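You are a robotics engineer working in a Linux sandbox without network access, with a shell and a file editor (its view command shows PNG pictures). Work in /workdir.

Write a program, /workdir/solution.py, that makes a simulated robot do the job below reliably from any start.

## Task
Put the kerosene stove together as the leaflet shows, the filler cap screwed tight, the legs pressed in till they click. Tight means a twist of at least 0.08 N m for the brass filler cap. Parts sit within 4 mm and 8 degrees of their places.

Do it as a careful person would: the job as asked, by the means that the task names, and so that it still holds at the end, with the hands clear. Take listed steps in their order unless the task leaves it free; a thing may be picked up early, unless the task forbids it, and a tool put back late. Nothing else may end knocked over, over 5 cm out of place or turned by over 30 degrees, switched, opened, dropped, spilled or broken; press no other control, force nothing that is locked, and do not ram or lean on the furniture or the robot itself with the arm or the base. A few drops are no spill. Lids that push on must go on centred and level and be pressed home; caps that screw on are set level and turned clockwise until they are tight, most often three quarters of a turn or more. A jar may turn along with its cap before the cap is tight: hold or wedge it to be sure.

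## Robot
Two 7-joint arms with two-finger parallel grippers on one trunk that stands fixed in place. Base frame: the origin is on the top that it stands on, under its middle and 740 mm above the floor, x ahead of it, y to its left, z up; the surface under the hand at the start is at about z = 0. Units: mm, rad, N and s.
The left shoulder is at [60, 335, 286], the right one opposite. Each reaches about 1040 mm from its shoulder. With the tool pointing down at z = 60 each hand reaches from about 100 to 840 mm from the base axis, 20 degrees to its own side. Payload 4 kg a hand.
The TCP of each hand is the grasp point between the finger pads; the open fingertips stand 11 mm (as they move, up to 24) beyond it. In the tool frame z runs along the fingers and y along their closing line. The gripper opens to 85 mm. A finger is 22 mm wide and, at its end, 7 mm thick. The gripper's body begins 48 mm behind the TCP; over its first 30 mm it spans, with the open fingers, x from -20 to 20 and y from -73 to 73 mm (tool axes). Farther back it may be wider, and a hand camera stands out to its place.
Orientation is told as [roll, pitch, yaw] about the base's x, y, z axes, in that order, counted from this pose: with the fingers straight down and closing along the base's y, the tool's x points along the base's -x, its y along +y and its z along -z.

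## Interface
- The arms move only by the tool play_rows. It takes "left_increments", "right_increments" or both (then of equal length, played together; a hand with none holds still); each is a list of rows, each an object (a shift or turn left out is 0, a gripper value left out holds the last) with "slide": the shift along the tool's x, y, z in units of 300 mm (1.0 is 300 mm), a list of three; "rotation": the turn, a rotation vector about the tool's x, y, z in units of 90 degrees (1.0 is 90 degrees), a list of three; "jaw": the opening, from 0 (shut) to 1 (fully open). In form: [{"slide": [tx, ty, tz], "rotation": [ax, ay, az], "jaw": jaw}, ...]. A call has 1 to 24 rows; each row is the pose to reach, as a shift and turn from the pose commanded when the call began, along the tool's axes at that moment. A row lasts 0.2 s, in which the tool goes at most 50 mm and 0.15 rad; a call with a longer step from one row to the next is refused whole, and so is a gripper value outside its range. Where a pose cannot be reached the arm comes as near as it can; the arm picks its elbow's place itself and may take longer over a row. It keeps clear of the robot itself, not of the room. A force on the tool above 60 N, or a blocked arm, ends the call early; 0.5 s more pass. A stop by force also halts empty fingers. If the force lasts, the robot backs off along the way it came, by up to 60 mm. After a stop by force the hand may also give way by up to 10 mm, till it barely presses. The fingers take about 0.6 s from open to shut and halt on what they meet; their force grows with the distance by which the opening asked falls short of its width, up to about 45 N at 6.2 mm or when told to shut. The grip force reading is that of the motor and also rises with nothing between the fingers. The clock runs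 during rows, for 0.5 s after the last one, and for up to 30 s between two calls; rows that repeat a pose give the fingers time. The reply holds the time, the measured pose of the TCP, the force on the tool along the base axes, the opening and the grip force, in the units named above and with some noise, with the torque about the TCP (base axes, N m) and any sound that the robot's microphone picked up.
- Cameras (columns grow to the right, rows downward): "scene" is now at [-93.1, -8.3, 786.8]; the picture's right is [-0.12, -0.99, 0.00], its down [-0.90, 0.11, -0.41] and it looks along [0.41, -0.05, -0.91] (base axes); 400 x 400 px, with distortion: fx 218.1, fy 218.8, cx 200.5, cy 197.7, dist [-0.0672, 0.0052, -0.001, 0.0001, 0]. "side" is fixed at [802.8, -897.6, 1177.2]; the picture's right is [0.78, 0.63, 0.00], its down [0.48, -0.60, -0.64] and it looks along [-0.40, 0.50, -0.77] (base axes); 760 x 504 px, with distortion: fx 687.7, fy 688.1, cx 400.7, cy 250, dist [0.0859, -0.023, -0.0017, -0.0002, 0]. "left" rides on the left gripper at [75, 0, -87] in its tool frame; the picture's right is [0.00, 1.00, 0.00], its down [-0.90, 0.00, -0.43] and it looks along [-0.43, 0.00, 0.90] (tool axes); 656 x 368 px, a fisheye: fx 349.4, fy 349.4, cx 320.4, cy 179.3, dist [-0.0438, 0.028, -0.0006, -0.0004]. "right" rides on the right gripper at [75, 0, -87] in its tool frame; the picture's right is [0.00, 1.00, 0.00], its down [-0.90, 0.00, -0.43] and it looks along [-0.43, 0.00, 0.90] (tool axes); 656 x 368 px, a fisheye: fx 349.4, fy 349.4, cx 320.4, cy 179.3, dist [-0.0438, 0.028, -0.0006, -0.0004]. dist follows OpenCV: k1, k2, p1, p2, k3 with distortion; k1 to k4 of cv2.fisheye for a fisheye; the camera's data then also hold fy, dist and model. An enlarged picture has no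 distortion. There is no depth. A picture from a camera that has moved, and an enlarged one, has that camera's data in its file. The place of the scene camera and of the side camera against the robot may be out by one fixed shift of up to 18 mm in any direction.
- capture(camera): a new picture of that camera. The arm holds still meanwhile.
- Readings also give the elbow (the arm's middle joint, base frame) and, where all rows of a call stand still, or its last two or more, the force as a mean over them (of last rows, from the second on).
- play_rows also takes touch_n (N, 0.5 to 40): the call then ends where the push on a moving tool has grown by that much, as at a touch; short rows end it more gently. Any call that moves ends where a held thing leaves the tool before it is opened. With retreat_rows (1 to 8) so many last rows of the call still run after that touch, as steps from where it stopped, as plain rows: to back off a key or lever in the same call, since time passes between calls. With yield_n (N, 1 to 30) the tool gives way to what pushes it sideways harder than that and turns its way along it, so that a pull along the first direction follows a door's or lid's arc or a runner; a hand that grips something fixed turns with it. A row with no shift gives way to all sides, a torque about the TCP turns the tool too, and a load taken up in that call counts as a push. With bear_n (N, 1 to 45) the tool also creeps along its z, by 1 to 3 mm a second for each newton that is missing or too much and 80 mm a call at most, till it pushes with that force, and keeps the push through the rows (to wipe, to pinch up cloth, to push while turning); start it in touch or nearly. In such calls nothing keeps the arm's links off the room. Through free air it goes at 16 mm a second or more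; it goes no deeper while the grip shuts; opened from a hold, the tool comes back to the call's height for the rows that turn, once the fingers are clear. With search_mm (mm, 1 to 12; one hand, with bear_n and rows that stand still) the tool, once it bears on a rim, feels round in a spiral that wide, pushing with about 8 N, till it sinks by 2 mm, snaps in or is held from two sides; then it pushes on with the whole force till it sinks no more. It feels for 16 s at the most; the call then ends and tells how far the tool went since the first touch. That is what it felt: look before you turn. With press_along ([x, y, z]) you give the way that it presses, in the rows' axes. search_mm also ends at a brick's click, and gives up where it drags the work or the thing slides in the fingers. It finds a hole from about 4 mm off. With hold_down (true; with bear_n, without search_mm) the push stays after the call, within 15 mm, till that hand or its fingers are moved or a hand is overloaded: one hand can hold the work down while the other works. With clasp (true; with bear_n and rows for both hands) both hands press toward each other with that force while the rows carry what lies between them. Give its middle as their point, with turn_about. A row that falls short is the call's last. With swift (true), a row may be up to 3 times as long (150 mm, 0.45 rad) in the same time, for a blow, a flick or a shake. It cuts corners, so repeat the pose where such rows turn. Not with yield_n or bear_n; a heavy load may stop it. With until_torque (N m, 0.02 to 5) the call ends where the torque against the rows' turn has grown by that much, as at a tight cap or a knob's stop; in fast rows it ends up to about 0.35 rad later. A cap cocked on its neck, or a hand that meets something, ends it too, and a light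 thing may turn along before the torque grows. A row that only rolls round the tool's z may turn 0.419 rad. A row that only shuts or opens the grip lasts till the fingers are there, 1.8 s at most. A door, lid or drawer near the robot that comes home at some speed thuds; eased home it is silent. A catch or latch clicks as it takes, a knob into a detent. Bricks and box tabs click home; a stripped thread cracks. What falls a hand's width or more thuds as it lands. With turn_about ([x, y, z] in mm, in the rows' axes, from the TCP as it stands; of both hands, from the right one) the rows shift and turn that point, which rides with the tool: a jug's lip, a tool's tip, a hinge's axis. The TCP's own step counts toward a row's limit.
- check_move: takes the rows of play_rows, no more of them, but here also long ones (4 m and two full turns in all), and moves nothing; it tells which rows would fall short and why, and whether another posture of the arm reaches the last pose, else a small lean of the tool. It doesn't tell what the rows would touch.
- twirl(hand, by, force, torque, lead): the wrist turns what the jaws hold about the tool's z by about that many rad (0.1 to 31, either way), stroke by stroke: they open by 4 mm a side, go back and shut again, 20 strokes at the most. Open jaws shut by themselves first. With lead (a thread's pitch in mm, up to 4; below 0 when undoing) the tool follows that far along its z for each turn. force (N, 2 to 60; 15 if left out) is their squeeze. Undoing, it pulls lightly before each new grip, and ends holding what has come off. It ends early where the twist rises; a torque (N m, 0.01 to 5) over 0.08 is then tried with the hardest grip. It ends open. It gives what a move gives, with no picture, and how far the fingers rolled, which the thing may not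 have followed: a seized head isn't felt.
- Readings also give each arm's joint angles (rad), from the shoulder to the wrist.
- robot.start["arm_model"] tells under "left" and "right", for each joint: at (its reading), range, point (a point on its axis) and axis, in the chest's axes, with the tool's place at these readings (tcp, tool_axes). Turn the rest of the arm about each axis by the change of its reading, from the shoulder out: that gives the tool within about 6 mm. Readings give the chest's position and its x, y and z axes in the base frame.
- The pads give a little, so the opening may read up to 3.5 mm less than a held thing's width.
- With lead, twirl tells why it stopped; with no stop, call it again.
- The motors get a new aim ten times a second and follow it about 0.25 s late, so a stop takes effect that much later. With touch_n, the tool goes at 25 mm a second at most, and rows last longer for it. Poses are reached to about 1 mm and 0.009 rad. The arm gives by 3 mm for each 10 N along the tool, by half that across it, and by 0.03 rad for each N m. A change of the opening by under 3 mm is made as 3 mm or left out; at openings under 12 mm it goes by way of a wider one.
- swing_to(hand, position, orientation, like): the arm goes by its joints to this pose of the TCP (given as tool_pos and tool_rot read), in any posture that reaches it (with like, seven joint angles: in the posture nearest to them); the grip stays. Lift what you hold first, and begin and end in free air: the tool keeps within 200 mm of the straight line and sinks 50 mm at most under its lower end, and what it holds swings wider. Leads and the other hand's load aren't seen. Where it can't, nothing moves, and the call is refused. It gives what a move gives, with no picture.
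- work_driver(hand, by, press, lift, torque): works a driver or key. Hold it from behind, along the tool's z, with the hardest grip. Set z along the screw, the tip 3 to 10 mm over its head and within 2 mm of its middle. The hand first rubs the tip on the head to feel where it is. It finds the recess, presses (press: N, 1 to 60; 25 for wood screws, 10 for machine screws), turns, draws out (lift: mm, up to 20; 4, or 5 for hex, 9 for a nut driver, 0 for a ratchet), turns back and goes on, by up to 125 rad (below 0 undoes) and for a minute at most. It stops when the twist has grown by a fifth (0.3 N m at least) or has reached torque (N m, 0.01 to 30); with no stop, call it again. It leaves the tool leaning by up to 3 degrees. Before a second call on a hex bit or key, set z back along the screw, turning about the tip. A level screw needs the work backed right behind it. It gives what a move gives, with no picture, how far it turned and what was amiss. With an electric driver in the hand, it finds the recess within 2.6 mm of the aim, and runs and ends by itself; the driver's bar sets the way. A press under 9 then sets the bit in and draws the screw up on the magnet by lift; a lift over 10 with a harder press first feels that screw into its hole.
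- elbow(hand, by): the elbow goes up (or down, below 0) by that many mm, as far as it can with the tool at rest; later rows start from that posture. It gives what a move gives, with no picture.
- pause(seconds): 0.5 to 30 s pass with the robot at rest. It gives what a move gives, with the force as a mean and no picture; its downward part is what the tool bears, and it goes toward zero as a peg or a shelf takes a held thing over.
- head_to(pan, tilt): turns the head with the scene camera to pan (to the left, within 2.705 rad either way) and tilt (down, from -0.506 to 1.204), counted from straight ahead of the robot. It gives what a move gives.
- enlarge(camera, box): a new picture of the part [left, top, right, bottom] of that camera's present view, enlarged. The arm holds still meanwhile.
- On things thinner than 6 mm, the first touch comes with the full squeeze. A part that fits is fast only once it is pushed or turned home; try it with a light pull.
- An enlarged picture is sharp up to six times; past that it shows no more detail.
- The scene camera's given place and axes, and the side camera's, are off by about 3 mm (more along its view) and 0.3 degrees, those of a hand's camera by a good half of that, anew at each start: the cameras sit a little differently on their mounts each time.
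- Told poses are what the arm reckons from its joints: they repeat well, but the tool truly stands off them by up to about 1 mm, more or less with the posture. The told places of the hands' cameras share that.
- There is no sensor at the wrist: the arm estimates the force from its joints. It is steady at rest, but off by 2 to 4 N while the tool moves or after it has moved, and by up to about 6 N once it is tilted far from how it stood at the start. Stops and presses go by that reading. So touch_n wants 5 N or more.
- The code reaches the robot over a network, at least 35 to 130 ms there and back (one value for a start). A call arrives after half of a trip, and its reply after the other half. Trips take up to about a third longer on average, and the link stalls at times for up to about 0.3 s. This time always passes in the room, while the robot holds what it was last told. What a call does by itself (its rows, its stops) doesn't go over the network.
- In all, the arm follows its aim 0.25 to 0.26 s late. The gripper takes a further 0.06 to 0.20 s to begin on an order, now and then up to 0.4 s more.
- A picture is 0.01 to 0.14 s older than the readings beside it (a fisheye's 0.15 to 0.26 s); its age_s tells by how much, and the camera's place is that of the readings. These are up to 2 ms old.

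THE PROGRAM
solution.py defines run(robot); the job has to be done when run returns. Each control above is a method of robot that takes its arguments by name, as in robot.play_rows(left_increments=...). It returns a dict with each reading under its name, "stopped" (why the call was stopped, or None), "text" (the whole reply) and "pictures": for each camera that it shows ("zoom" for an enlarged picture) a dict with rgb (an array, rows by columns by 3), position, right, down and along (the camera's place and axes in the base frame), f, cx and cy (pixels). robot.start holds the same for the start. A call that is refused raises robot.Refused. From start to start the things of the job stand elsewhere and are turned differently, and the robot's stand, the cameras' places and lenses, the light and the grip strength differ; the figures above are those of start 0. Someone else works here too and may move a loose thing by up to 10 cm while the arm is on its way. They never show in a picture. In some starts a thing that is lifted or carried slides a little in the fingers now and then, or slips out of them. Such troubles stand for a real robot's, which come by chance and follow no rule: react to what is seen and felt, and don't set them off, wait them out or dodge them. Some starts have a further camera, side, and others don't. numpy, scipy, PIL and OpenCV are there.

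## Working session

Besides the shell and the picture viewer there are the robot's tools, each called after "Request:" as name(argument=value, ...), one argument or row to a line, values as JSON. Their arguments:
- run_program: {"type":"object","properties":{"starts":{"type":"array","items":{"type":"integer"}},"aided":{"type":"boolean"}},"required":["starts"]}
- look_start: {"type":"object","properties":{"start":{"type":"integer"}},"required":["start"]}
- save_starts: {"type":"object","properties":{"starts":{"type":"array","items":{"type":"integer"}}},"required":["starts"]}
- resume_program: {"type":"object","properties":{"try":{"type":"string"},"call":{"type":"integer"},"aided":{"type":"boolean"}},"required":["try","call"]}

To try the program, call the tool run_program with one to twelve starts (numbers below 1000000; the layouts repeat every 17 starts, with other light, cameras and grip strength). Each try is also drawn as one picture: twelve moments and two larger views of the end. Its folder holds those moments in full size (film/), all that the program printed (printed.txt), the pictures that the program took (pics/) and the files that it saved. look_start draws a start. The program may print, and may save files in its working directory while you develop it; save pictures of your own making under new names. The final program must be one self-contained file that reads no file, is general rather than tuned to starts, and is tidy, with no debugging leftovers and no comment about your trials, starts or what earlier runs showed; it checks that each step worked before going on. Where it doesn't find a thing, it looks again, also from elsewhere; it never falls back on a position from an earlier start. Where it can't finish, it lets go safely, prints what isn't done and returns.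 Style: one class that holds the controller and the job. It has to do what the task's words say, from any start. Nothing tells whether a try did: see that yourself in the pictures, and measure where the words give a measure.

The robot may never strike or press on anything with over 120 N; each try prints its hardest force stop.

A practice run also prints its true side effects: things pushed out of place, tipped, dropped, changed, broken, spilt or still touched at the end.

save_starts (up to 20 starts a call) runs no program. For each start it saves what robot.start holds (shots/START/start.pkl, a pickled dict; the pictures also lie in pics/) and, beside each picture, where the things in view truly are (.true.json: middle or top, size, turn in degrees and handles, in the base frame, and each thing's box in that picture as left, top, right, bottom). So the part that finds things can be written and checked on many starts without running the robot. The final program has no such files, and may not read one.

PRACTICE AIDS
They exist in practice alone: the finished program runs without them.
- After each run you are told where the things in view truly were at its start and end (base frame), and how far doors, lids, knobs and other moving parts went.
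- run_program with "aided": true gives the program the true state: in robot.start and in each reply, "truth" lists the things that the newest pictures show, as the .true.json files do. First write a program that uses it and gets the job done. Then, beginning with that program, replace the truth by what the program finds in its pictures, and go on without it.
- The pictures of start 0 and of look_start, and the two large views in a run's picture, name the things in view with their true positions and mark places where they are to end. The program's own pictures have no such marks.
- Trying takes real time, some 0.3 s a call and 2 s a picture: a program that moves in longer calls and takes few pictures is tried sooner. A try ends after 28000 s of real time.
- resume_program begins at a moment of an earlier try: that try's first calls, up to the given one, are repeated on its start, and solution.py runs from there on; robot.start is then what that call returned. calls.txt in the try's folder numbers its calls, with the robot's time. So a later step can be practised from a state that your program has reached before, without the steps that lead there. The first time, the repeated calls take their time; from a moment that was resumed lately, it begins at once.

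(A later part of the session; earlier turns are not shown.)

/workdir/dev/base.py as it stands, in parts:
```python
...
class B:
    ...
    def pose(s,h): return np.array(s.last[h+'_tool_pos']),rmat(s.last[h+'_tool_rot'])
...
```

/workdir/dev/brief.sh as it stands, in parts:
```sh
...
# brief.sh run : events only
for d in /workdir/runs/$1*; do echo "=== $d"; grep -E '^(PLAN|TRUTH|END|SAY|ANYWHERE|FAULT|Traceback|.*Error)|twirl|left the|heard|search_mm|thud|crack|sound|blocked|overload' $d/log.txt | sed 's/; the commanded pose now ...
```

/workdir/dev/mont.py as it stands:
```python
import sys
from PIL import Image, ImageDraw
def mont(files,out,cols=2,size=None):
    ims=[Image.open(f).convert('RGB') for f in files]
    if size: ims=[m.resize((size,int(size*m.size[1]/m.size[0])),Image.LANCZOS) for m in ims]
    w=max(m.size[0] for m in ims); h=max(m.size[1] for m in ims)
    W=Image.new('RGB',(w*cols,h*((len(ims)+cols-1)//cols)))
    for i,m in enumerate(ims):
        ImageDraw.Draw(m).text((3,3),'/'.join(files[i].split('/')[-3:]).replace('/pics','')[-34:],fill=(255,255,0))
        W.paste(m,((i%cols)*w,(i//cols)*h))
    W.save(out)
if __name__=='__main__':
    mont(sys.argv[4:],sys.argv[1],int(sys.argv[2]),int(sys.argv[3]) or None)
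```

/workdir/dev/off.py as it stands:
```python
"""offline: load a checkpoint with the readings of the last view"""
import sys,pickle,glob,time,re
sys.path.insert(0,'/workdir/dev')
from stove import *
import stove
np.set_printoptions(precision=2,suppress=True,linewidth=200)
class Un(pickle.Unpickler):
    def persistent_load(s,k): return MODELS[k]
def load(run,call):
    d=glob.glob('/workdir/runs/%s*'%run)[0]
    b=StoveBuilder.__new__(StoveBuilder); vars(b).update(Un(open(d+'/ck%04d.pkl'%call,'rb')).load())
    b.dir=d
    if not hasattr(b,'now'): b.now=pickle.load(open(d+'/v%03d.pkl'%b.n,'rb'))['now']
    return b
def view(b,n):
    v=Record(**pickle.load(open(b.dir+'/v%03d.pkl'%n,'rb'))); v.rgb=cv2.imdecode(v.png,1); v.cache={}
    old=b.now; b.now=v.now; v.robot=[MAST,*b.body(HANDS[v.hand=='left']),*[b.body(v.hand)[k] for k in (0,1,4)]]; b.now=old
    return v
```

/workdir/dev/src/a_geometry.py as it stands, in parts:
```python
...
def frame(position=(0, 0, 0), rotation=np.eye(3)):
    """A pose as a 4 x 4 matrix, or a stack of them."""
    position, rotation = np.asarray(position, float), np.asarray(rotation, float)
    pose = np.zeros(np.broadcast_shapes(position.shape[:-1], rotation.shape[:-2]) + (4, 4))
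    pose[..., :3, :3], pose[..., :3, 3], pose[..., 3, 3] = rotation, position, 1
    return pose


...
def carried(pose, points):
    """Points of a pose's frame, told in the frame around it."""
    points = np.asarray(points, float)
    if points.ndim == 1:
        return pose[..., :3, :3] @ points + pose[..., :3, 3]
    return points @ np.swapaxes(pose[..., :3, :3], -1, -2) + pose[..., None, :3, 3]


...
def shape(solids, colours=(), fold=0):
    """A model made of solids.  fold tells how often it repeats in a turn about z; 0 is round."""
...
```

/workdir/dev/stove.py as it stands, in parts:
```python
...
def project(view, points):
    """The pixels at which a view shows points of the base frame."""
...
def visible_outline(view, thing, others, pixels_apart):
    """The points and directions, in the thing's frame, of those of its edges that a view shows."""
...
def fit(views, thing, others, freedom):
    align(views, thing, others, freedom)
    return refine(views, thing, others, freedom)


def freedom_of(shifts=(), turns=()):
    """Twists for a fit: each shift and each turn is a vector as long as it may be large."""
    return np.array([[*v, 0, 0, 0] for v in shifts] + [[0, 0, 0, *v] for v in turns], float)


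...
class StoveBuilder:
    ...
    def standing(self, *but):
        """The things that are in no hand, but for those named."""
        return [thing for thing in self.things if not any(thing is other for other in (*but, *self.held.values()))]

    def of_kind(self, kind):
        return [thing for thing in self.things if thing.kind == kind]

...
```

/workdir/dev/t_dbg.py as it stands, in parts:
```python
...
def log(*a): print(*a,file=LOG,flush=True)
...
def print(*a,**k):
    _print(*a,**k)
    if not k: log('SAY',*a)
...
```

```bash
cd /workdir/dev; L=/workdir/runs/020_start6/log.txt; grep -n -B8 -m1 'SAY swing' $L | cut -c1-250; grep -B8 -m1 'refused' /workdir/runs/020_start6/calls.txt | cut -c1-400 | tail -3; L=/workdir/runs/020_start1/log.txt; n=$(grep -n -m1 'SAY the leg does' $L | cut -d: -f1); sed -n "$((n-62)),$((n+32))p" $L | sed 's/; the commanded pose now.*//' | cut -c1-210
```

```text
209-  fit tank [48] s=0.50 at [254.93 136.18   1.32] moved [-0.87  0.05  1.41] [ 0.    0.   -0.43]
210-  fit cap [48] s=0.73 at [169.78 135.55  48.3 ] moved [-0.03 -1.06 -1.64] [0.08 0.71 0.  ]
211-TRUTH [('brass filler cap', [170.0, 135.0, 59.0], 173.0, 0)] mine [169.9  135.52  58.94]
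212-CHECKPOINT 167 step 1 wick try 1 clock 282.5
213-PLAN wick [150.15 235.17  33.  ] 2 ('right', np.float64(10.5), 7, 'tilts', 0, 0) 2.8s
214-  #168 287.5 play_ r [169.5, 134.9, 148.6] [0.0, 0.0, -0.056] F [-0.3, 0.2, 0.9] w 16.8   
215-  #169 289.7 swing r [156.3, 154.0, 118.3] [-0.14, 0.028, 0.038] F [-0.4, -1.0, 0.1] w 16.8  [1.061, 0.803, -0.571, 1.433, 0.419, 1.178, 1.475] 
216-  #169 289.7 swing r [156.3, 154.0, 118.3] [-0.14, 0.028, 0.038] F [-0.4, -1.0, 0.1] w 16.8  [1.061, 0.803, -0.571, 1.433, 0.419, 1.178, 1.475] 
217:SAY swing_to was refused: it found no way there; nothing moved
  #380 618.7 swing r [59.7, -675.0, 391.2] [0.002, 0.0, 1.569] F [0.8, -2.4, 0.7] w 14.0  [-1.501, 0.072, 0.08, 1.515, -0.003, 1.557, 0.007] 
  #381 620.0 play_ l [354.5, 505.0, 390.6] [-0.002, -0.003, -2.36] F [1.3, -1.2, 0.2] w 22.4   
  #382 624.4 swing l [478.7, 124.4, 314.7] [0.117, -0.038, -2.077] F [0.6, 2.1, -0.4] w 22.4  [0.422, 0.298, 0.0, 1.484, -0.051, 1.246, -1.475] 
  #383 628.6 swing l [145.1, -235.7, 226.4] [-0.002, -0.265, -1.756] F [1.1, 1.0, -0.4] w 22.4  [1.37, 0.518, 0.009, 1.464, -0.133, 0.918, -2.681] 
  view 77 left zoom 3.3
  fit leg [77] s=0.49 at [ 136.28 -270.9     5.64] moved [-2.86 -1.41 -0.36] [0. 0. 0.]
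  #386 631.2 play_ l [139.9, -252.8, 165.8] [-0.002, -0.265, -1.756] F [0.9, 1.2, 0.0] w 22.4   
  view 78 left zoom 2.6
  fit leg [77, 78] s=0.58 at [ 136.14 -272.12    3.18] moved [-0.14 -1.21 -2.46] [0. 0. 0.]
  #389 633.5 play_ l [139.0, -254.4, 164.0] [-0.002, -0.265, -1.756] F [0.7, 1.6, 0.0] w 22.4   
  #390 636.8 play_ l [136.5, -267.6, 112.9] [-0.002, -0.265, -1.756] F [1.3, 2.3, 1.6] w 22.4 {'touch_n': 9}  
  #391 638.0 play_ l [136.6, -267.7, 112.6] [-0.003, -0.265, -1.747] F [0.9, 2.0, 1.6] w 12.7   
  #392 640.6 play_ l [136.5, -267.9, 157.0] [-0.001, -0.265, -1.747] F [0.5, 0.5, -1.7] w 12.7 {'touch_n': 20}  
  #393 642.3 play_ l [136.3, -268.1, 307.7] [0.002, -0.258, -1.754] F [0.9, 0.0, -1.3] w 12.7   
  #394 647.8 swing l [372.9, -113.9, 307.1] [-0.004, -0.264, -2.878] F [-0.2, -0.4, -0.5] w 12.7  [0.813, 0.675, -0.024, 0.923, -0.218, 1.667, -1.103] 
  #395 649.4 play_ l [373.0, -113.1, 186.9] [-0.004, -0.265, -2.88] F [-0.2, 1.1, -0.2] w 12.7   
  #396 650.4 pause l [373.0, -113.0, 186.7] [-0.004, -0.264, -2.878] F [-0.2, 1.1, -0.8] w 12.7   
  view 79 left zoom 1.6
  fit leg [79] s=0.48 at [ 369.35 -114.01   77.73] moved [ 0.63 -0.3   0.44] [ 0.47 -1.   -0.  ]
  fit leg [79] s=0.49 at [ 369.42 -113.98   78.92] moved [ 0.7  -0.26  4.64] [0.05 0.44 0.  ]
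  fit leg [79] s=0.32 at [ 359.17 -116.71   64.55] moved [-9.55 -3.   -0.73] [-1.56  5.77  0.02]
  fit leg [79] s=0.35 at [ 350.63 -118.79   53.33] moved [-18.08  -5.08   0.05] [-2.77 10.92  0.04]
  fit leg [79] s=0.26 at [ 388.46 -109.22   77.89] moved [19.75  4.49  3.6 ] [  3.23 -12.03  -0.06]
  fit tank [79] s=0.62 at [ 292.75 -112.18    0.29] moved [-0.77  1.68  0.38] [-0.   -0.   -0.32]
  #398 652.8 play_ l [373.3, -111.4, 186.7] [0.005, -0.288, -2.89] F [-0.7, 0.8, -0.8] w 12.7   
  #399 653.6 play_ l [374.2, -110.4, 174.5] [0.005, -0.29, -2.89] F [0.0, 1.3, -0.1] w 12.7   
  #400 656.1 play_ l [373.6, -110.1, 170.5] [0.005, -0.288, -2.89] F [0.6, 0.8, 2.1] w 12.7 {'touch_n': 7}  stopped in row 9 (left hand): the force on the tool changed by as much as was asked
  #401 673.2 play_ l [373.4, -109.5, 169.8] [0.012, -0.285, -2.892] F [-1.2, -1.3, 6.3] w 12.7 {'bear_n': 9, 'search_mm': 3.5, 'press_along': [0.28403516672720885, -0.0047940493402087725, 0.9588018779462056]}  
  #402 674.0 play_ l [371.8, -107.1, 176.6] [0.002, -0.286, -2.889] F [-0.3, -0.2, -1.9] w 12.7   
  #403 674.9 swing l [373.8, -111.7, 186.4] [0.002, -0.288, -2.889] F [-1.7, 0.8, -1.2] w 12.7  [0.805, 0.744, -0.009, 1.192, -0.251, 1.354, -0.991] 
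  #404 676.0 pause l [373.8, -111.6, 186.5] [0.002, -0.288, -2.889] F [-1.6, 0.7, -1.1] w 12.7   
  view 80 left zoom 1.6
  fit leg [80] s=0.48 at [ 370.2  -113.3    78.72] moved [2.43 0.54 1.08] [ 0.1  -0.55  0.  ]
  fit leg [80] s=0.47 at [ 370.29 -113.25   77.67] moved [2.52 0.59 3.02] [ 0.55 -2.23  0.  ]
  fit leg [80] s=0.31 at [ 373.73 -112.01   62.48] moved [ 5.96  1.83 -3.17] [ 1.26 -3.89  0.01]
  fit leg [80] s=0.33 at [ 354.64 -116.97   52.75] moved [-13.13  -3.13  -0.89] [-1.94  7.96 -0.02]
  fit leg [80] s=0.26 at [ 388.37 -109.37   78.39] moved [20.6   4.47  3.74] [  2.83 -12.74   0.02]
  fit tank [80] s=0.63 at [ 292.64 -112.06    0.35] moved [-0.11  0.12  0.44] [-0.   -0.    0.02]
  #406 678.5 play_ l [371.6, -110.7, 186.2] [0.002, -0.288, -2.889] F [-1.0, 0.1, -1.1] w 12.7   
  #407 679.3 play_ l [370.5, -111.7, 174.0] [0.002, -0.288, -2.889] F [-1.2, 0.7, 0.4] w 12.7   
  #408 680.1 play_ l [371.7, -110.5, 173.3] [0.002, -0.288, -2.889] F [-1.6, 0.2, 0.2] w 12.7   
  #409 680.9 play_ l [371.0, -111.7, 173.0] [0.002, -0.288, -2.889] F [-1.3, 0.6, 0.0] w 12.7   
  #410 682.4 play_ l [371.3, -110.6, 173.8] [0.002, -0.288, -2.889] F [-1.5, 0.2, 0.0] w 12.7   
  #411 684.8 play_ l [372.0, -110.0, 169.8] [0.002, -0.288, -2.889] F [-1.7, 0.9, 1.2] w 12.7 {'touch_n': 7}  stopped in row 9 (left hand): the force on the tool changed by as much as was asked
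  #412 702.0 play_ l [371.9, -109.2, 169.4] [0.016, -0.286, -2.892] F [-0.9, -2.0, 6.7] w 12.7 {'bear_n': 9, 'search_mm': 3.5, 'press_along': [0.2840351667272088, -0.001917626447770819, 0.9588119454674381]}  th
  #413 703.0 play_ l [370.8, -106.6, 175.9] [0.0, -0.285, -2.885] F [-0.6, 0.3, -1.8] w 12.7   
  #414 703.9 swing l [372.6, -110.7, 184.5] [0.0, -0.298, -2.885] F [0.0, 1.0, -2.3] w 12.7  [0.796, 0.745, -0.017, 1.197, -0.255, 1.351, -0.99] 
  #415 705.0 pause l [372.7, -110.6, 184.9] [0.002, -0.297, -2.885] F [-0.2, 0.9, -2.2] w 12.7   
  view 81 left zoom 1.6
  fit leg [81] s=0.44 at [ 366.7  -112.63   78.19] moved [-1.47 -0.07  1.03] [-0.14  0.23 -0.  ]
  fit leg [81] s=0.48 at [ 371.74 -111.71   77.96] moved [3.58 0.85 3.8 ] [ 0.36 -2.26  0.01]
  fit leg [81] s=0.34 at [ 367.6  -112.05   70.61] moved [-0.56  0.51  5.45] [ 0.47 -0.49  0.  ]
  fit leg [81] s=0.33 at [ 354.25 -116.02   51.04] moved [-13.92  -3.47  -2.12] [-2.27  8.43 -0.01]
  fit leg [81] s=0.32 at [ 381.08 -109.25   76.38] moved [12.91  3.31  2.22] [ 2.22 -8.84  0.03]
  fit tank [81] s=0.64 at [ 292.83 -112.13    0.56] moved [ 0.19 -0.07  0.65] [-0.   -0.   -0.03]
  #417 708.0 play_ l [373.3, -112.3, 172.7] [0.002, -0.297, -2.885] F [-1.4, 1.9, -1.1] w 12.7   
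  #418 708.7 play_ l [373.8, -110.3, 173.1] [0.002, -0.298, -2.885] F [-1.5, 1.4, -1.2] w 12.7   
  #419 709.5 play_ l [374.6, -111.2, 172.3] [0.002, -0.297, -2.885] F [-1.4, 1.6, -1.5] w 12.7   
  #420 710.3 play_ l [373.5, -110.5, 172.7] [0.002, -0.297, -2.885] F [-0.9, 1.0, -1.3] w 12.7   
  #421 712.5 play_ l [373.4, -110.7, 169.3] [0.002, -0.299, -2.885] F [-1.3, 1.4, 0.6] w 12.7 {'touch_n': 7}  stopped in row 8 (left hand): the force on the tool changed by as much as was asked
  #422 729.7 play_ l [372.7, -110.0, 169.0] [0.01, -0.293, -2.892] F [-0.4, -1.1, 6.7] w 12.7 {'bear_n': 9, 'search_mm': 3.5, 'press_along': [0.2945647225713457, -0.0019112617890544997, 0.9556296203523829]}  th
  #423 730.5 play_ l [372.4, -107.5, 176.1] [-0.002, -0.291, -2.889] F [0.0, 0.1, -2.1] w 12.7   
SAY the leg does not go in
  #424 732.1 play_ l [373.0, -107.4, 310.5] [-0.002, -0.291, -2.887] F [-0.2, 0.8, -2.1] w 12.7   
  #425 737.7 swing l [137.0, -267.0, 310.1] [-0.001, -0.29, -1.752] F [0.9, 1.5, -1.1] w 12.7  [1.396, 0.517, 0.016, 1.199, -0.124, 1.161, -2.738] 
  #426 739.5 play_ l [137.0, -266.6, 160.3] [-0.002, -0.291, -1.745] F [0.1, 0.5, -0.2] w 12.7   
  #427 743.2 play_ l [137.2, -266.5, 123.0] [-0.003, -0.29, -1.745] F [0.8, 1.1, 2.2] w 12.7 {'touch_n': 7}  stopped in row 16 (left hand): the force on the tool changed by as much as was asked
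  #428 744.4 play_ l [137.2, -266.4, 122.8] [-0.003, -0.29, -1.745] F [0.9, 1.1, 1.5] w 22.4   
  #429 746.5 play_ l [137.0, -266.3, 193.8] [-0.002, -0.29, -1.745] F [0.4, -0.2, -1.2] w 22.4   
  #430 747.7 play_ l [137.1, -266.3, 193.8] [-0.004, -0.288, -1.745] F [0.3, -0.4, -1.1] w 27.6   
  #431 750.7 play_ l [136.6, -265.9, 254.4] [-0.002, -0.29, -1.745] F [0.4, 0.1, -1.6] w 27.6 {'touch_n': 15}  
CHECKPOINT 431 step 10 leg try 2 clock 750.7
PLAN leg [ 164.72 -306.52   74.  ] 1 ('left', np.float64(7.6), 9, 'tilts', 30, 30) 1.0s
  #432 752.9 play_ l [136.6, -265.9, 254.2] [-0.002, -0.288, -1.744] F [0.5, 0.1, -1.5] w 21.6   
  #433 756.9 swing l [172.1, -301.9, 230.0] [0.0, -0.525, -2.536] F [-1.7, 0.6, -1.2] w 21.6  [1.15, 0.77, -0.007, 1.094, -0.546, 1.223, -1.585] 
  view 82 left zoom 3.0
  fit leg [82] s=0.51 at [ 162.76 -306.28    5.76] moved [-1.96  0.24 -0.24] [0. 0. 0.]
  #436 759.5 play_ l [170.2, -301.1, 167.8] [0.0, -0.527, -2.536] F [-0.9, 0.9, 0.2] w 21.6   
  view 83 left zoom 2.3
  fit leg [82, 83] s=0.45 at [ 162.5  -306.44    5.54] moved [-0.26 -0.16 -0.22] [0. 0. 0.]
  #439 761.7 play_ l [169.5, -301.6, 167.5] [0.0, -0.525, -2.536] F [-0.8, 1.0, -0.2] w 21.6   
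  #440 765.0 play_ l [169.8, -301.4, 114.3] [0.0, -0.525, -2.536] F [-0.5, 0.3, 1.5] w 21.6 {'touch_n': 9}  
  #441 766.4 play_ l [169.8, -301.4, 114.3] [0.0, -0.525, -2.536] F [-0.4, 0.2, 1.5] w 12.7   
  #442 768.8 play_ l [169.7, -301.5, 159.3] [0.0, -0.525, -2.536] F [-1.2, 0.7, -1.6] w 12.7 {'touch_n': 20}  
  #443 770.5 play_ l [169.3, -301.2, 278.6] [-0.002, -0.524, -2.534] F [-0.2, 0.3, -1.3] w 12.7   
  #444 773.2 swing l [376.9, -110.7, 278.9] [-0.003, -0.529, -2.887] F [-2.3, -0.4, -0.7] w 12.7  [0.7, 0.808, -0.019, 0.859, -0.422, 1.775, -0.993] 
  #445 774.5 play_ l [377.0, -111.3, 186.4] [0.002, -0.525, -2.89] F [-0.8, 0.5, 0.4] w 12.7   
  #446 775.7 pause l [376.9, -111.3, 186.4] [0.002, -0.524, -2.89] F [-1.2, 0.5, 0.3] w 12.7   
  view 84 left zoom 1.4
  fit leg [84] s=0.42 at [ 367.87 -113.8    77.6 ] moved [-0.6  -0.13 -0.03] [ 0.24 -0.05  0.  ]
  fit leg [84] s=0.49 at [ 364.74 -114.94   77.82] moved [-3.73 -1.27  3.19] [-0.31  1.5  -0.  ]
  fit leg [84] s=0.32 at [ 355.54 -117.18   67.02] moved [-12.93  -3.51   1.39] [-1.89  7.28 -0.02]
  fit leg [84] s=0.22 at [ 366.51 -113.31   51.64] moved [-1.96  0.36 -1.99] [ 0.19  1.11 -0.  ]
  fit leg [84] s=0.25 at [ 334.52 -121.95   77.99] moved [-33.95  -8.28   3.37] [-4.7  21.09  0.11]
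  fit tank [84] s=0.65 at [ 292.57 -112.07    0.55] moved [-0.25  0.06  0.64] [ 0.    0.   -0.02]
```

View /workdir/runs/020_start1/film.png

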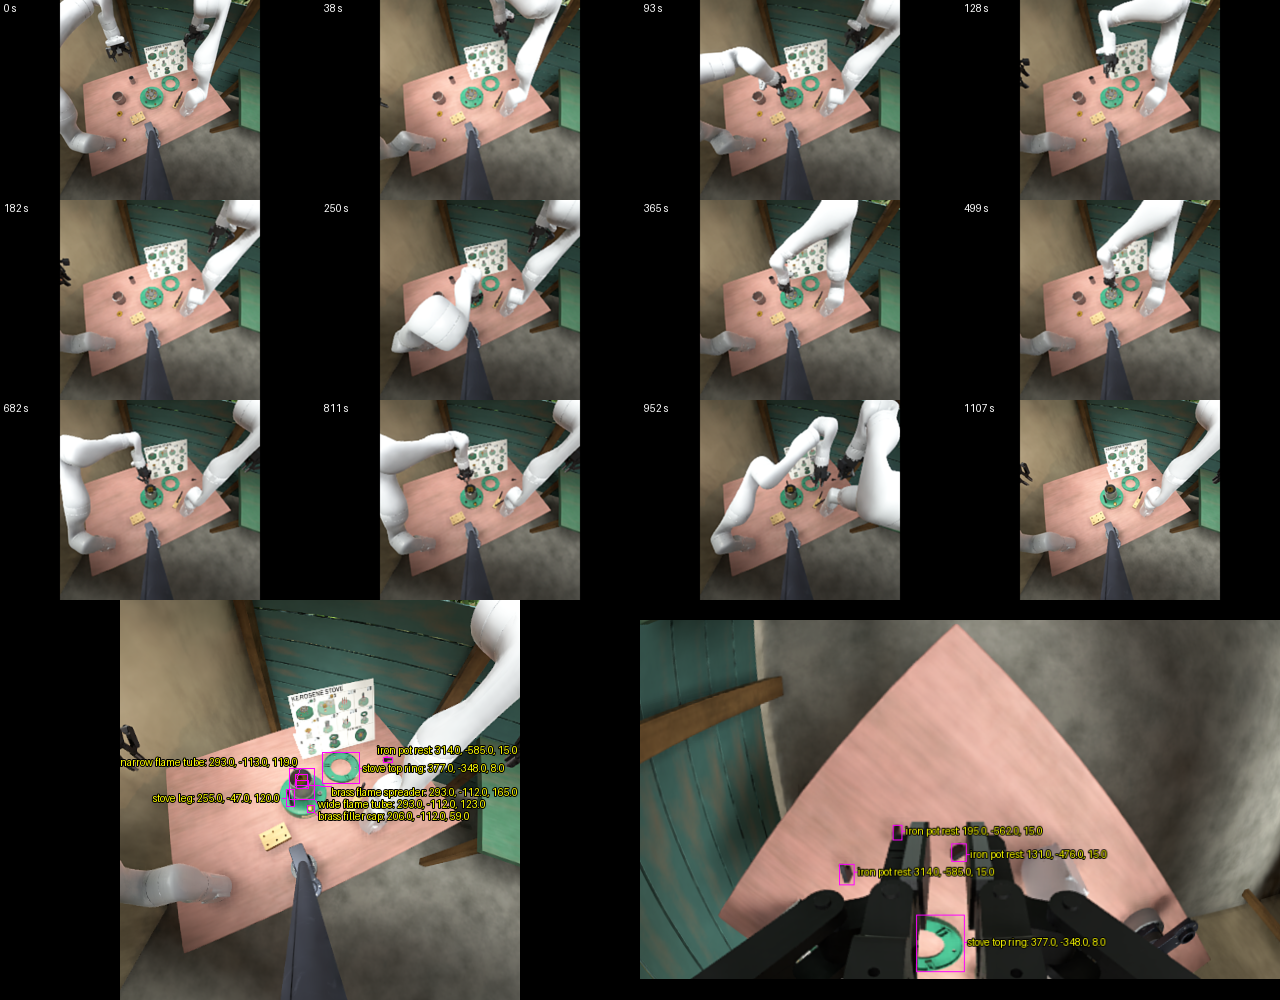

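```bash
cd /workdir/runs/020_start1; grep search_mm log.txt | sed 's/.*}//' | cut -c1-300; python3 /workdir/dev/mont.py /tmp/m.png 3 520 o079.jpg o080.jpg o084.jpg o077.jpg o078.jpg o082.jpg; n=$(grep -n -m1 'view 84' log.txt | cut -d: -f1); sed -n "$((n+7)),$((n+110))p" log.txt | sed 's/; the commanded pose now.*//' | cut -c1-190 | grep -v '^search'
```

```text
  the left tool went since the first touch: [-0.4, 0.7, -0.5]
  the left tool went since the first touch: [-0.4, 1.1, -0.4]
  the left tool went since the first touch: [-0.8, 0.8, -0.4]
  #448 778.0 play_ l [376.9, -110.4, 175.5] [0.002, -0.524, -2.89] F [-0.5, 0.7, -0.5] w 12.7   
  #449 780.8 play_ l [376.3, -110.2, 163.6] [0.002, -0.524, -2.89] F [-0.1, 0.4, -0.4] w 12.7 {'touch_n': 7}  
  #450 782.1 play_ l [376.3, -110.2, 163.6] [0.002, -0.524, -2.89] F [-0.3, 0.2, 0.0] w 21.6   
  #451 784.1 play_ l [376.4, -109.9, 230.7] [0.002, -0.524, -2.89] F [-0.6, 0.6, -0.8] w 21.6   
RELEASED leg [ 367.27 -112.7    54.8 ] [   0.21    0.2  -165.59]
  view 85 left zoom 2.4
  fit None [85] s=0.63 at [ 292.56 -111.91   88.15] moved [-0.1   0.1  -0.26] [0.   0.   0.16]
  fit leg [85] s=0.55 at [ 366.51 -113.48   53.12] moved [-1.11 -0.47  0.78] [-0.19  0.94 -0.  ]
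TRUTH [('stove leg', [367.0, -113.0, 121.0], -76.0, 0)] mine [ 367.7  -113.2   120.33]
  #455 787.2 play_ l [376.5, -110.1, 230.3] [0.002, -0.524, -2.89] F [-0.7, 0.5, -0.7] w 18.3   
  #456 789.3 swing l [368.0, -112.8, 282.8] [0.0, -0.002, 3.133] F [-0.7, -1.4, -0.6] w 18.3  [0.963, 0.574, 0.009, 1.145, -0.007, 1.424, -0.946] 
  view 86 left zoom 3.4
  fit leg [86] s=0.52 at [ 367.9  -112.71   52.18] moved [ 0.27  0.54 -0.15] [0. 0. 0.]
  #459 791.8 play_ l [368.0, -113.1, 221.4] [0.0, -0.003, 3.133] F [0.2, 1.1, 0.7] w 18.3   
  view 87 left zoom 2.7
  fit leg [86, 87] s=0.48 at [ 367.57 -112.75   51.54] moved [-0.33 -0.04 -0.65] [0. 0. 0.]
  #462 794.8 play_ l [368.1, -113.0, 203.1] [0.0, -0.003, 3.133] F [0.7, 0.2, 0.9] w 18.3 {'touch_n': 9}  
  #463 796.2 play_ l [368.2, -113.1, 203.9] [0.002, -0.003, 3.133] F [1.0, -0.3, 1.4] w 7.6   
  #464 799.4 play_ l [368.8, -113.9, 203.7] [0.009, 0.002, 3.131] F [1.0, -0.1, 1.1] w 7.6 {'touch_n': 15}  stopped in row 13 (left hand): the force on the tool changed by as much as was ask
  #465 803.3 play_ l [371.0, -115.7, 203.0] [0.012, 0.007, 3.133] F [0.5, -0.1, 23.0] w 7.6 {'touch_n': 28}  
  #466 808.1 play_ l [368.6, -113.5, 199.6] [0.01, 0.005, 3.131] F [-7.0, 10.1, 50.4] w 7.6 {'touch_n': 40}  heard: snap
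  #467 809.0 play_ l [368.6, -113.5, 199.6] [0.012, 0.007, 3.131] F [-7.0, 10.2, 50.4] w 7.6   
  #468 811.0 play_ l [368.3, -112.4, 199.4] [0.005, 0.003, 3.133] F [0.1, -1.1, -0.1] w 19.6   
  #469 812.4 play_ l [368.3, -113.1, 198.9] [0.006, -0.002, 3.133] F [-1.2, -0.3, -2.5] w 19.6   
CHECKPOINT 469 step 11 leg try 1 clock 812.4
PLAN leg [ 136.14 -272.12   71.18] 1 ('left', np.float64(3.4), 8, 'tilts', 15, 15) 0.3s
  #470 813.7 play_ l [368.5, -113.1, 198.2] [0.004, -0.002, 3.133] F [-1.2, -0.3, -2.5] w 22.4   
  #471 814.7 play_ l [368.6, -112.8, 228.6] [0.006, -0.002, 3.133] F [0.2, -0.1, -1.4] w 22.4   
  #472 816.5 swing l [170.0, -270.4, 228.3] [0.0, -0.262, -3.06] F [1.0, 0.5, -0.2] w 22.4  [1.25, 0.834, -0.026, 0.869, -0.237, 1.499, -1.325] 
  view 88 left zoom 3.4
  fit leg [88] s=0.09 at [ 137.82 -277.87    3.23] moved [ 1.68 -5.75  0.05] [0. 0. 0.]
SAY the leg is not where it was
  #475 819.1 play_ l [170.1, -269.3, 228.3] [0.002, -0.262, -3.06] F [1.0, 0.4, -0.2] w 27.6   
  #476 822.1 play_ l [186.0, -268.0, 285.3] [0.002, -0.262, -3.06] F [0.8, -0.6, -0.7] w 27.6 {'touch_n': 15}  
CHECKPOINT 476 step 11 leg try 2 clock 822.1
  #477 823.7 play_ l [185.7, -268.2, 346.2] [0.004, -0.261, -3.058] F [-0.9, 0.5, -0.8] w 27.6   
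  #478 826.1 swing l [441.8, 14.6, 397.0] [-0.012, -0.136, -2.292] F [-0.8, -1.1, -0.1] w 27.6  [0.606, 0.471, 0.0, 0.963, -0.134, 1.735, -1.475] 
  #479 828.5 swing l [400.5, 335.9, 391.2] [0.002, -0.003, -1.572] F [0.8, -0.5, -1.3] w 27.6  [0.005, 0.059, 0.033, 1.527, -0.005, 1.552, -1.541] 
  #480 835.7 swing r [187.8, -337.7, 369.7] [-0.002, 0.351, -1.569] F [1.8, -2.1, 2.5] w 14.0  [-0.649, -0.346, 0.051, 1.984, -0.251, 1.728, 2.255] 
  view 89 right zoom 1.0
  view 90 right zoom 4.1
  view 91 right zoom 4.1
SAY a place cannot be looked at
  #485 841.6 swing r [187.8, -337.9, 369.6] [-0.002, 0.351, -1.571] F [2.1, -1.9, 2.6] w 14.0  [-0.649, -0.346, 0.051, 1.984, -0.251, 1.728, 2.255] 
  view 92 right zoom 1.0
  view 93 right zoom 4.0
  view 94 right zoom 4.1
SAY a place cannot be looked at
SAY a place cannot be looked at
  #490 853.8 swing r [158.8, -387.5, 369.7] [0.002, 0.347, 2.618] F [0.9, -0.3, 0.5] w 14.0  [-0.745, -0.78, -0.002, 2.108, -0.075, 1.475, 0.215] 
  view 95 right zoom 1.0
SAY a place cannot be looked at
SAY a place cannot be looked at
  #493 859.7 swing r [198.9, -262.8, 371.7] [0.003, 0.347, -2.618] F [1.9, -1.9, -0.6] w 14.0  [0.25, -0.67, -0.007, 2.091, -0.093, 1.386, 0.269] 
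  #494 862.9 swing r [87.9, -138.0, 369.5] [0.002, 0.346, -1.569] F [4.1, -2.5, 2.4] w 14.0  [1.213, -0.557, -0.012, 2.072, -0.126, 1.302, 0.361] 
  view 96 right zoom 1.0
  #497 866.7 swing r [5.6, -194.6, 360.4] [-0.096, 0.147, -1.571] F [1.9, -2.3, 1.1] w 14.0  [1.735, -0.55, -0.03, 2.054, -0.082, 1.475, -0.182] 
  #498 869.1 swing r [-12.0, -265.1, 359.6] [-0.002, 0.007, -1.573] F [2.1, -1.5, 0.9] w 14.0  [2.281, -0.546, -0.042, 2.04, -0.019, 1.641, -0.75] 
  view 97 right zoom 1.0
  view 98 right zoom 3.1
  #502 873.8 swing l [438.1, 311.3, 370.2] [-0.002, 0.349, -1.571] F [0.1, 0.6, -0.7] w 27.6  [0.314, 0.208, 0.0, 1.48, 0.332, 1.569, -1.906] 
  view 99 left zoom 1.0
  #505 879.2 swing r [119.3, -133.8, 374.0] [-0.031, 0.112, -2.459] F [-0.6, -3.7, 1.7] w 14.0  [1.237, -0.346, -0.058, 1.916, 0.019, 1.463, -0.609] 
  #506 882.3 swing r [367.5, -252.1, 377.9] [-0.031, 0.234, 2.955] F [-0.5, 0.7, -0.2] w 14.0  [0.323, -0.154, -0.005, 1.798, 0.089, 1.279, -0.527] 
  #507 885.5 swing r [371.1, -626.1, 369.8] [0.002, 0.346, 2.096] F [-0.6, -0.5, 2.2] w 14.0  [-0.468, 0.042, 0.218, 1.674, 0.126, 1.107, -0.4] 
  view 100 right zoom 1.0
  #510 892.4 swing l [654.0, 45.5, 369.9] [-0.002, 0.349, -3.14] F [-0.7, 0.5, -0.7] w 27.6  [0.513, 0.648, -0.033, 0.798, 0.201, 1.396, -0.543] 
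  view 101 left zoom 1.0
  view 102 left zoom 2.5
  #514 898.0 swing l [239.0, -20.4, 426.4] [0.007, 0.18, 2.62] F [0.7, 0.0, 0.0] w 27.6  [1.101, 0.082, -0.084, 1.407, 0.112, 1.506, -0.66] 
  #515 900.4 swing l [32.6, 217.9, 359.5] [-0.004, 0.0, 2.091] F [0.5, -0.9, -0.5] w 27.6  [1.719, -0.49, -0.037, 2.021, -0.014, 1.611, -0.702] 
  view 103 left zoom 1.0
SAY a place cannot be looked at
SAY a place cannot be looked at
  #518 906.6 swing r [658.9, -537.5, 370.1] [0.0, 0.352, 2.616] F [1.5, -2.6, 0.9] w 14.0  [-0.291, 0.538, 0.014, 0.99, 0.073, 1.271, -0.234] 
  view 104 right zoom 1.0
  #521 912.3 swing l [259.1, 162.0, 370.2] [0.005, 0.345, 2.618] F [-0.3, 0.4, -1.4] w 27.6  [0.782, -0.379, -0.009, 1.998, 0.087, 1.189, -0.286] 
  view 105 left zoom 1.0
  view 106 left zoom 2.1
  #525 917.9 swing l [320.2, 335.6, 390.8] [0.0, 0.0, -3.14] F [1.0, -1.3, -0.2] w 27.6  [-0.024, -0.129, 0.002, 1.709, 0.0, 1.562, 0.024] 
  #526 921.0 swing r [214.6, -273.7, 321.6] [0.003, -0.347, -2.621] F [2.2, -1.6, 2.5] w 14.0  [0.297, -0.072, -0.11, 1.943, 0.035, 1.616, 0.112] 
  view 107 right zoom 3.2
PLAN leg [ 133.85 -273.13   71.18] 1 ('left', np.float64(4.1), 8, 'tilts', 15, 15) 0.3s
  #529 928.3 swing r [251.6, -502.3, 352.1] [-0.016, -0.177, 2.616] F [1.4, -1.7, 2.9] w 14.0  [-0.253, -0.009, 0.463, 1.738, 0.021, 1.588, 0.187] 
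  #530 933.0 swing r [-28.6, -663.8, 391.2] [0.0, -0.002, 1.569] F [1.6, -3.1, 0.9] w 14.0  [-1.676, 0.07, 0.173, 1.515, -0.01, 1.557, 0.276] 
  #531 934.1 play_ l [320.1, 335.4, 390.8] [0.0, 0.0, -3.142] F [1.2, -1.4, -0.1] w 22.4   
  #532 936.7 swing l [410.5, 29.1, 357.5] [0.07, -0.11, 3.042] F [0.6, 0.9, -0.3] w 22.4  [0.614, 0.403, -0.026, 1.196, -0.106, 1.602, -0.541] 
  #533 939.1 swing l [166.9, -279.6, 222.9] [0.0, -0.262, 2.948] F [0.3, 0.8, 0.2] w 22.4  [1.272, 0.932, -0.026, 0.686, -0.211, 1.642, -1.098] 
  view 108 left zoom 3.3
```

View /tmp/m.png

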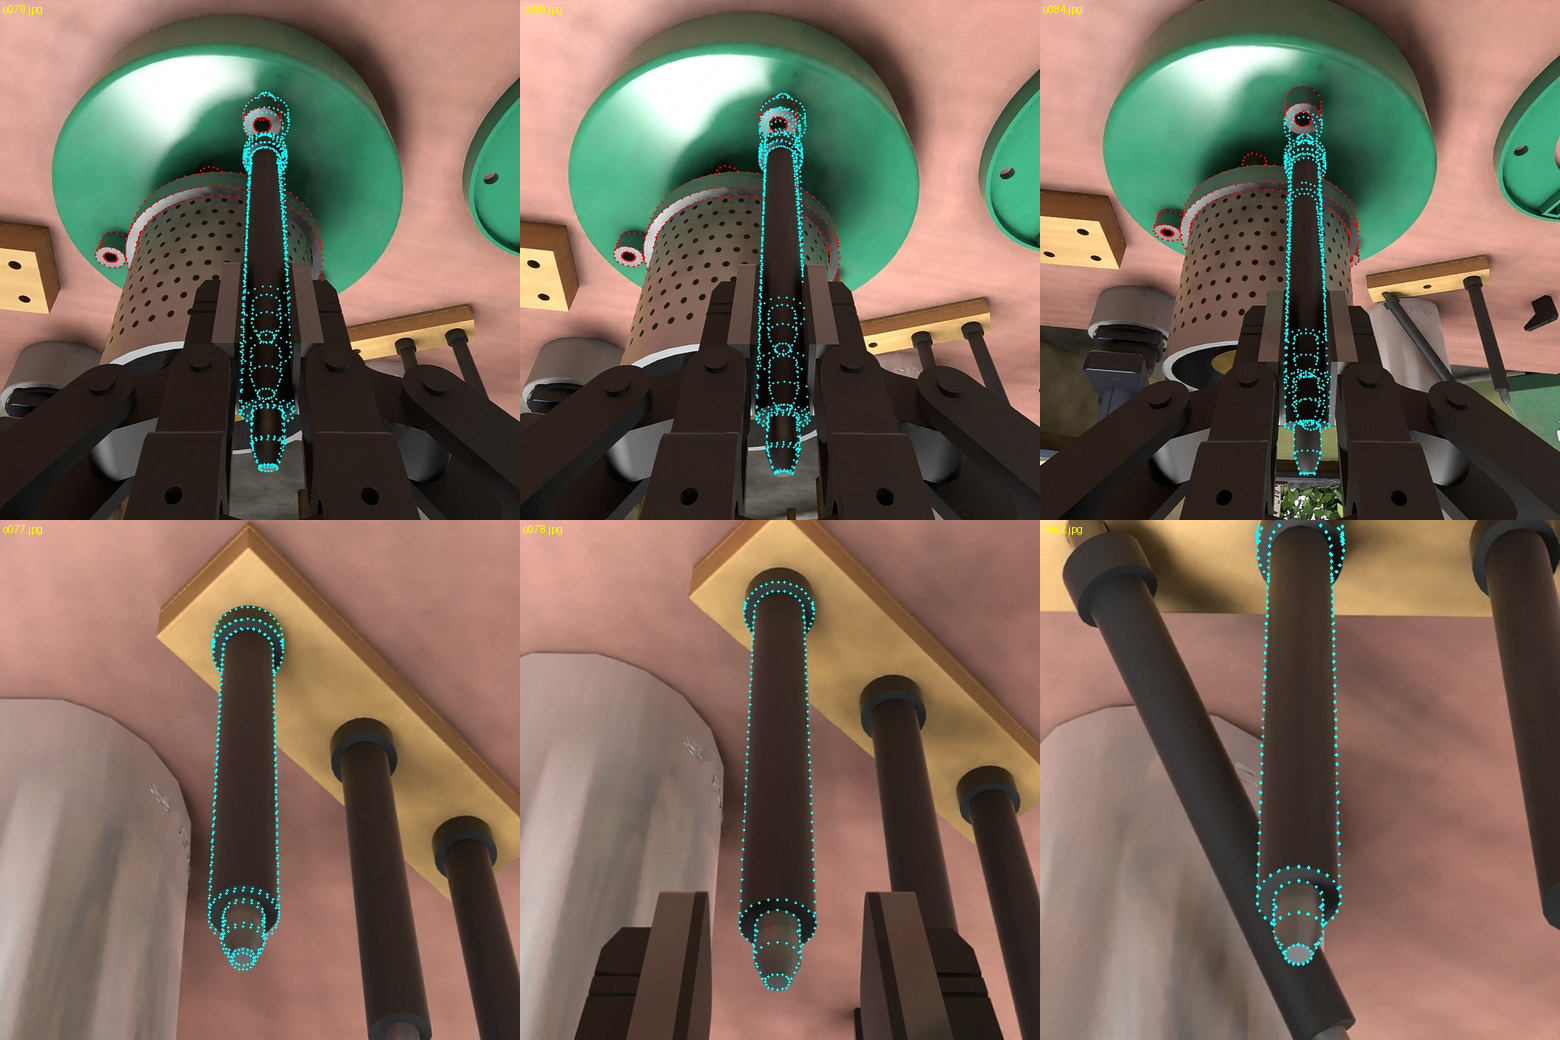

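```bash
cd /workdir/dev; cat >> off.py <<'E'
def overlay(v,thing,others=(),scale=2,col=(255,255,0),img=None):
    if img is None: img=cv2.resize(np.clip((v.rgb/255.)**0.6*255,0,255).astype(np.uint8)[...,::-1],None,fx=scale,fy=scale,interpolation=cv2.INTER_CUBIC)
    pts,_=visible_outline(v,thing,list(others),4)
    for u in project(v,carried(thing.pose,pts)): cv2.circle(img,(int(round((u[0]+.5)*scale-.5)),int(round((u[1]+.5)*scale-.5))),1,col,-1)
    return img
def truth(v,name,near):
    return min((t for t in v.now['truth'] if name in t['name']),key=lambda t:np.linalg.norm(np.array(t['centre'])-near))
E
grep CHECK /workdir/runs/020_start1/log.txt | sed -n 11p;  python3 - <<'E'
import json,glob
for f in glob.glob('/workdir/shots/1/pics/*true.json')[:1]:
    d=json.load(open(f)); print([t for t in (d if isinstance(d,list) else d['things']) if 'leg' in t['name']][:2])
E
cat > x1.py <<'E'
from off import *
c=int(re.findall(r'CHECKPOINT (\d+) step 10 ',open('/workdir/runs/020_start1/log.txt').read())[0])
b=load('020_start1',c)
v7,v8=view(b,77),view(b,78)
leg=min(b.of_kind('leg'),key=lambda t:abs(t.pose[1,3]+270)); oth=b.standing(leg)
print(b.corrections['left'])
ims=[]
for vs in ([v7],[v8],[v7,v8]):
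  for z in (3,4,5,6,7,8):
    t=Record(model=leg.model,pose=frame((136.2,-270.9+(z-5.64)*0.45,z)))
    s=fit(vs,t,oth,freedom_of([1.5*X,1.5*Y])); print(len(vs),z,round(s,2),t.pose[:3,3])
for v in (v7,v8):
    t=Record(model=leg.model,pose=frame((136.2,-270.7,6)))
    fit([v],t,oth,freedom_of([1.5*X,1.5*Y]))
    im=overlay(v,t,oth); w=im.shape[1]; ims.append(cv2.resize(im[:,w//2-250:w//2+250],(500,1300)) if im.shape[0]!=1300 else im)
cv2.imwrite('/tmp/m.png',np.hstack(ims))
E
python3 x1.py
```

```text
CHECKPOINT 378 step 10 leg try 1 clock 610.2
[{'name': 'stove leg', 'centre': [136.0, -270.0, 74.0], 'size': [18.0, 18.0, 136.0], 'yaw': -56.0, 'tilt': 0, 'foot_top_z': [6.0, 142.0], 'box': [339, 246, 347, 295]}, {'name': 'stove leg', 'centre': [161.0, -307.0, 74.0], 'size': [18.0, 18.0, 136.0], 'yaw': -56.0, 'tilt': 0, 'foot_top_z': [6.0, 142.0], 'box': [326, 254, 336, 304]}]Traceback (most recent call last):
  File "/workdir/dev/x1.py", line 3, in <module>
    b=load('020_start1',c)
  File "/workdir/dev/off.py", line 11, in load
    b=StoveBuilder.__new__(StoveBuilder); vars(b).update(Un(open(d+'/ck%04d.pkl'%call,'rb')).load())
                                                            ~~~~^^^^^^^^^^^^^^^^^^^^^^^^^^^
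FileNotFoundError: [Errno 2] No such file or directory: '/workdir/runs/020_start10/ck0378.pkl'
```

View /tmp/m.png

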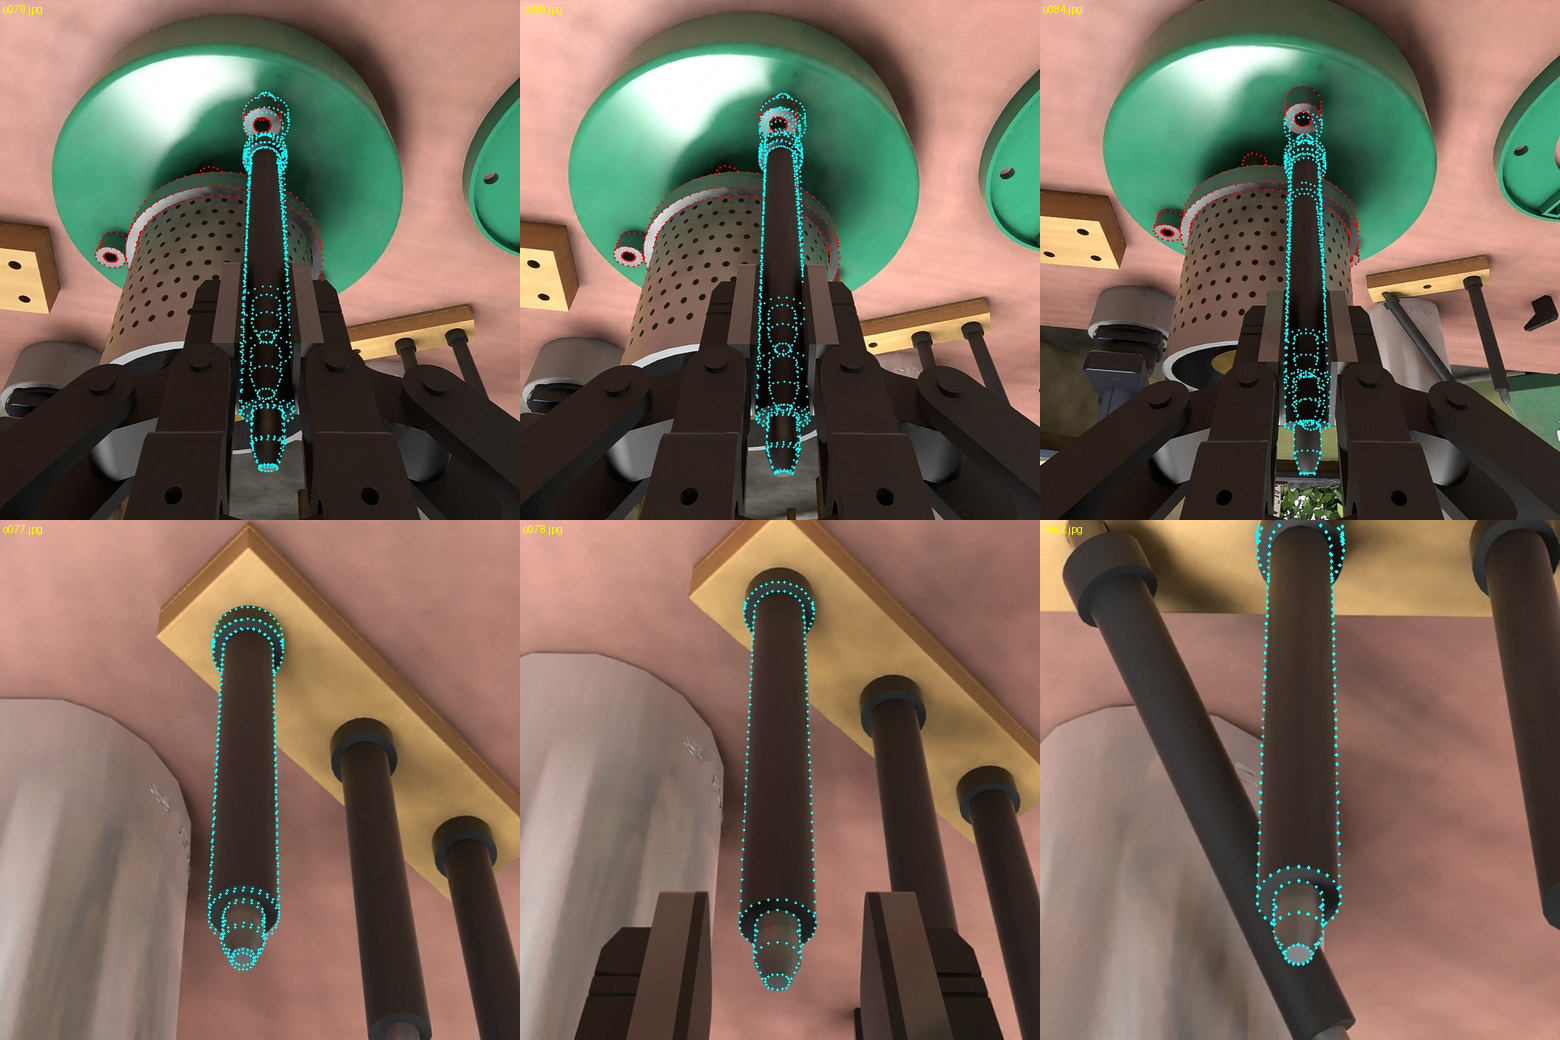

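```bash
cd /workdir/dev; sed -i "s|d=glob.glob('/workdir/runs/%s\*'%run)\[0\]|d=sorted(glob.glob('/workdir/runs/%s*'%run))[0]|" off.py; python3 x1.py
```

```text
[[ 1.    0.   -0.   -1.05]
 [-0.    1.   -0.   -1.28]
 [ 0.    0.    1.   -1.91]
 [ 0.    0.    0.    1.  ]]
1 3 0.59 [ 136.06 -272.02    3.  ]
1 4 0.53 [ 136.14 -271.66    4.  ]
1 5 0.49 [ 136.25 -270.96    5.  ]
1 6 0.47 [ 136.3  -270.78    6.  ]
1 7 0.46 [ 136.38 -270.33    7.  ]
1 8 0.45 [ 136.47 -269.87    8.  ]
1 3 0.63 [ 136.21 -272.27    3.  ]
1 4 0.59 [ 136.35 -271.4     4.  ]
1 5 0.49 [ 136.46 -270.73    5.  ]
1 6 0.49 [ 136.46 -270.7     6.  ]
1 7 0.47 [ 136.57 -270.18    7.  ]
1 8 0.47 [ 136.65 -269.67    8.  ]
2 3 0.57 [ 136.13 -272.22    3.  ]
2 4 0.54 [ 136.26 -271.48    4.  ]
2 5 0.47 [ 136.39 -270.77    5.  ]
2 6 0.47 [ 136.4  -270.72    6.  ]
2 7 0.45 [ 136.49 -270.25    7.  ]
2 8 0.45 [ 136.58 -269.75    8.  ]
```

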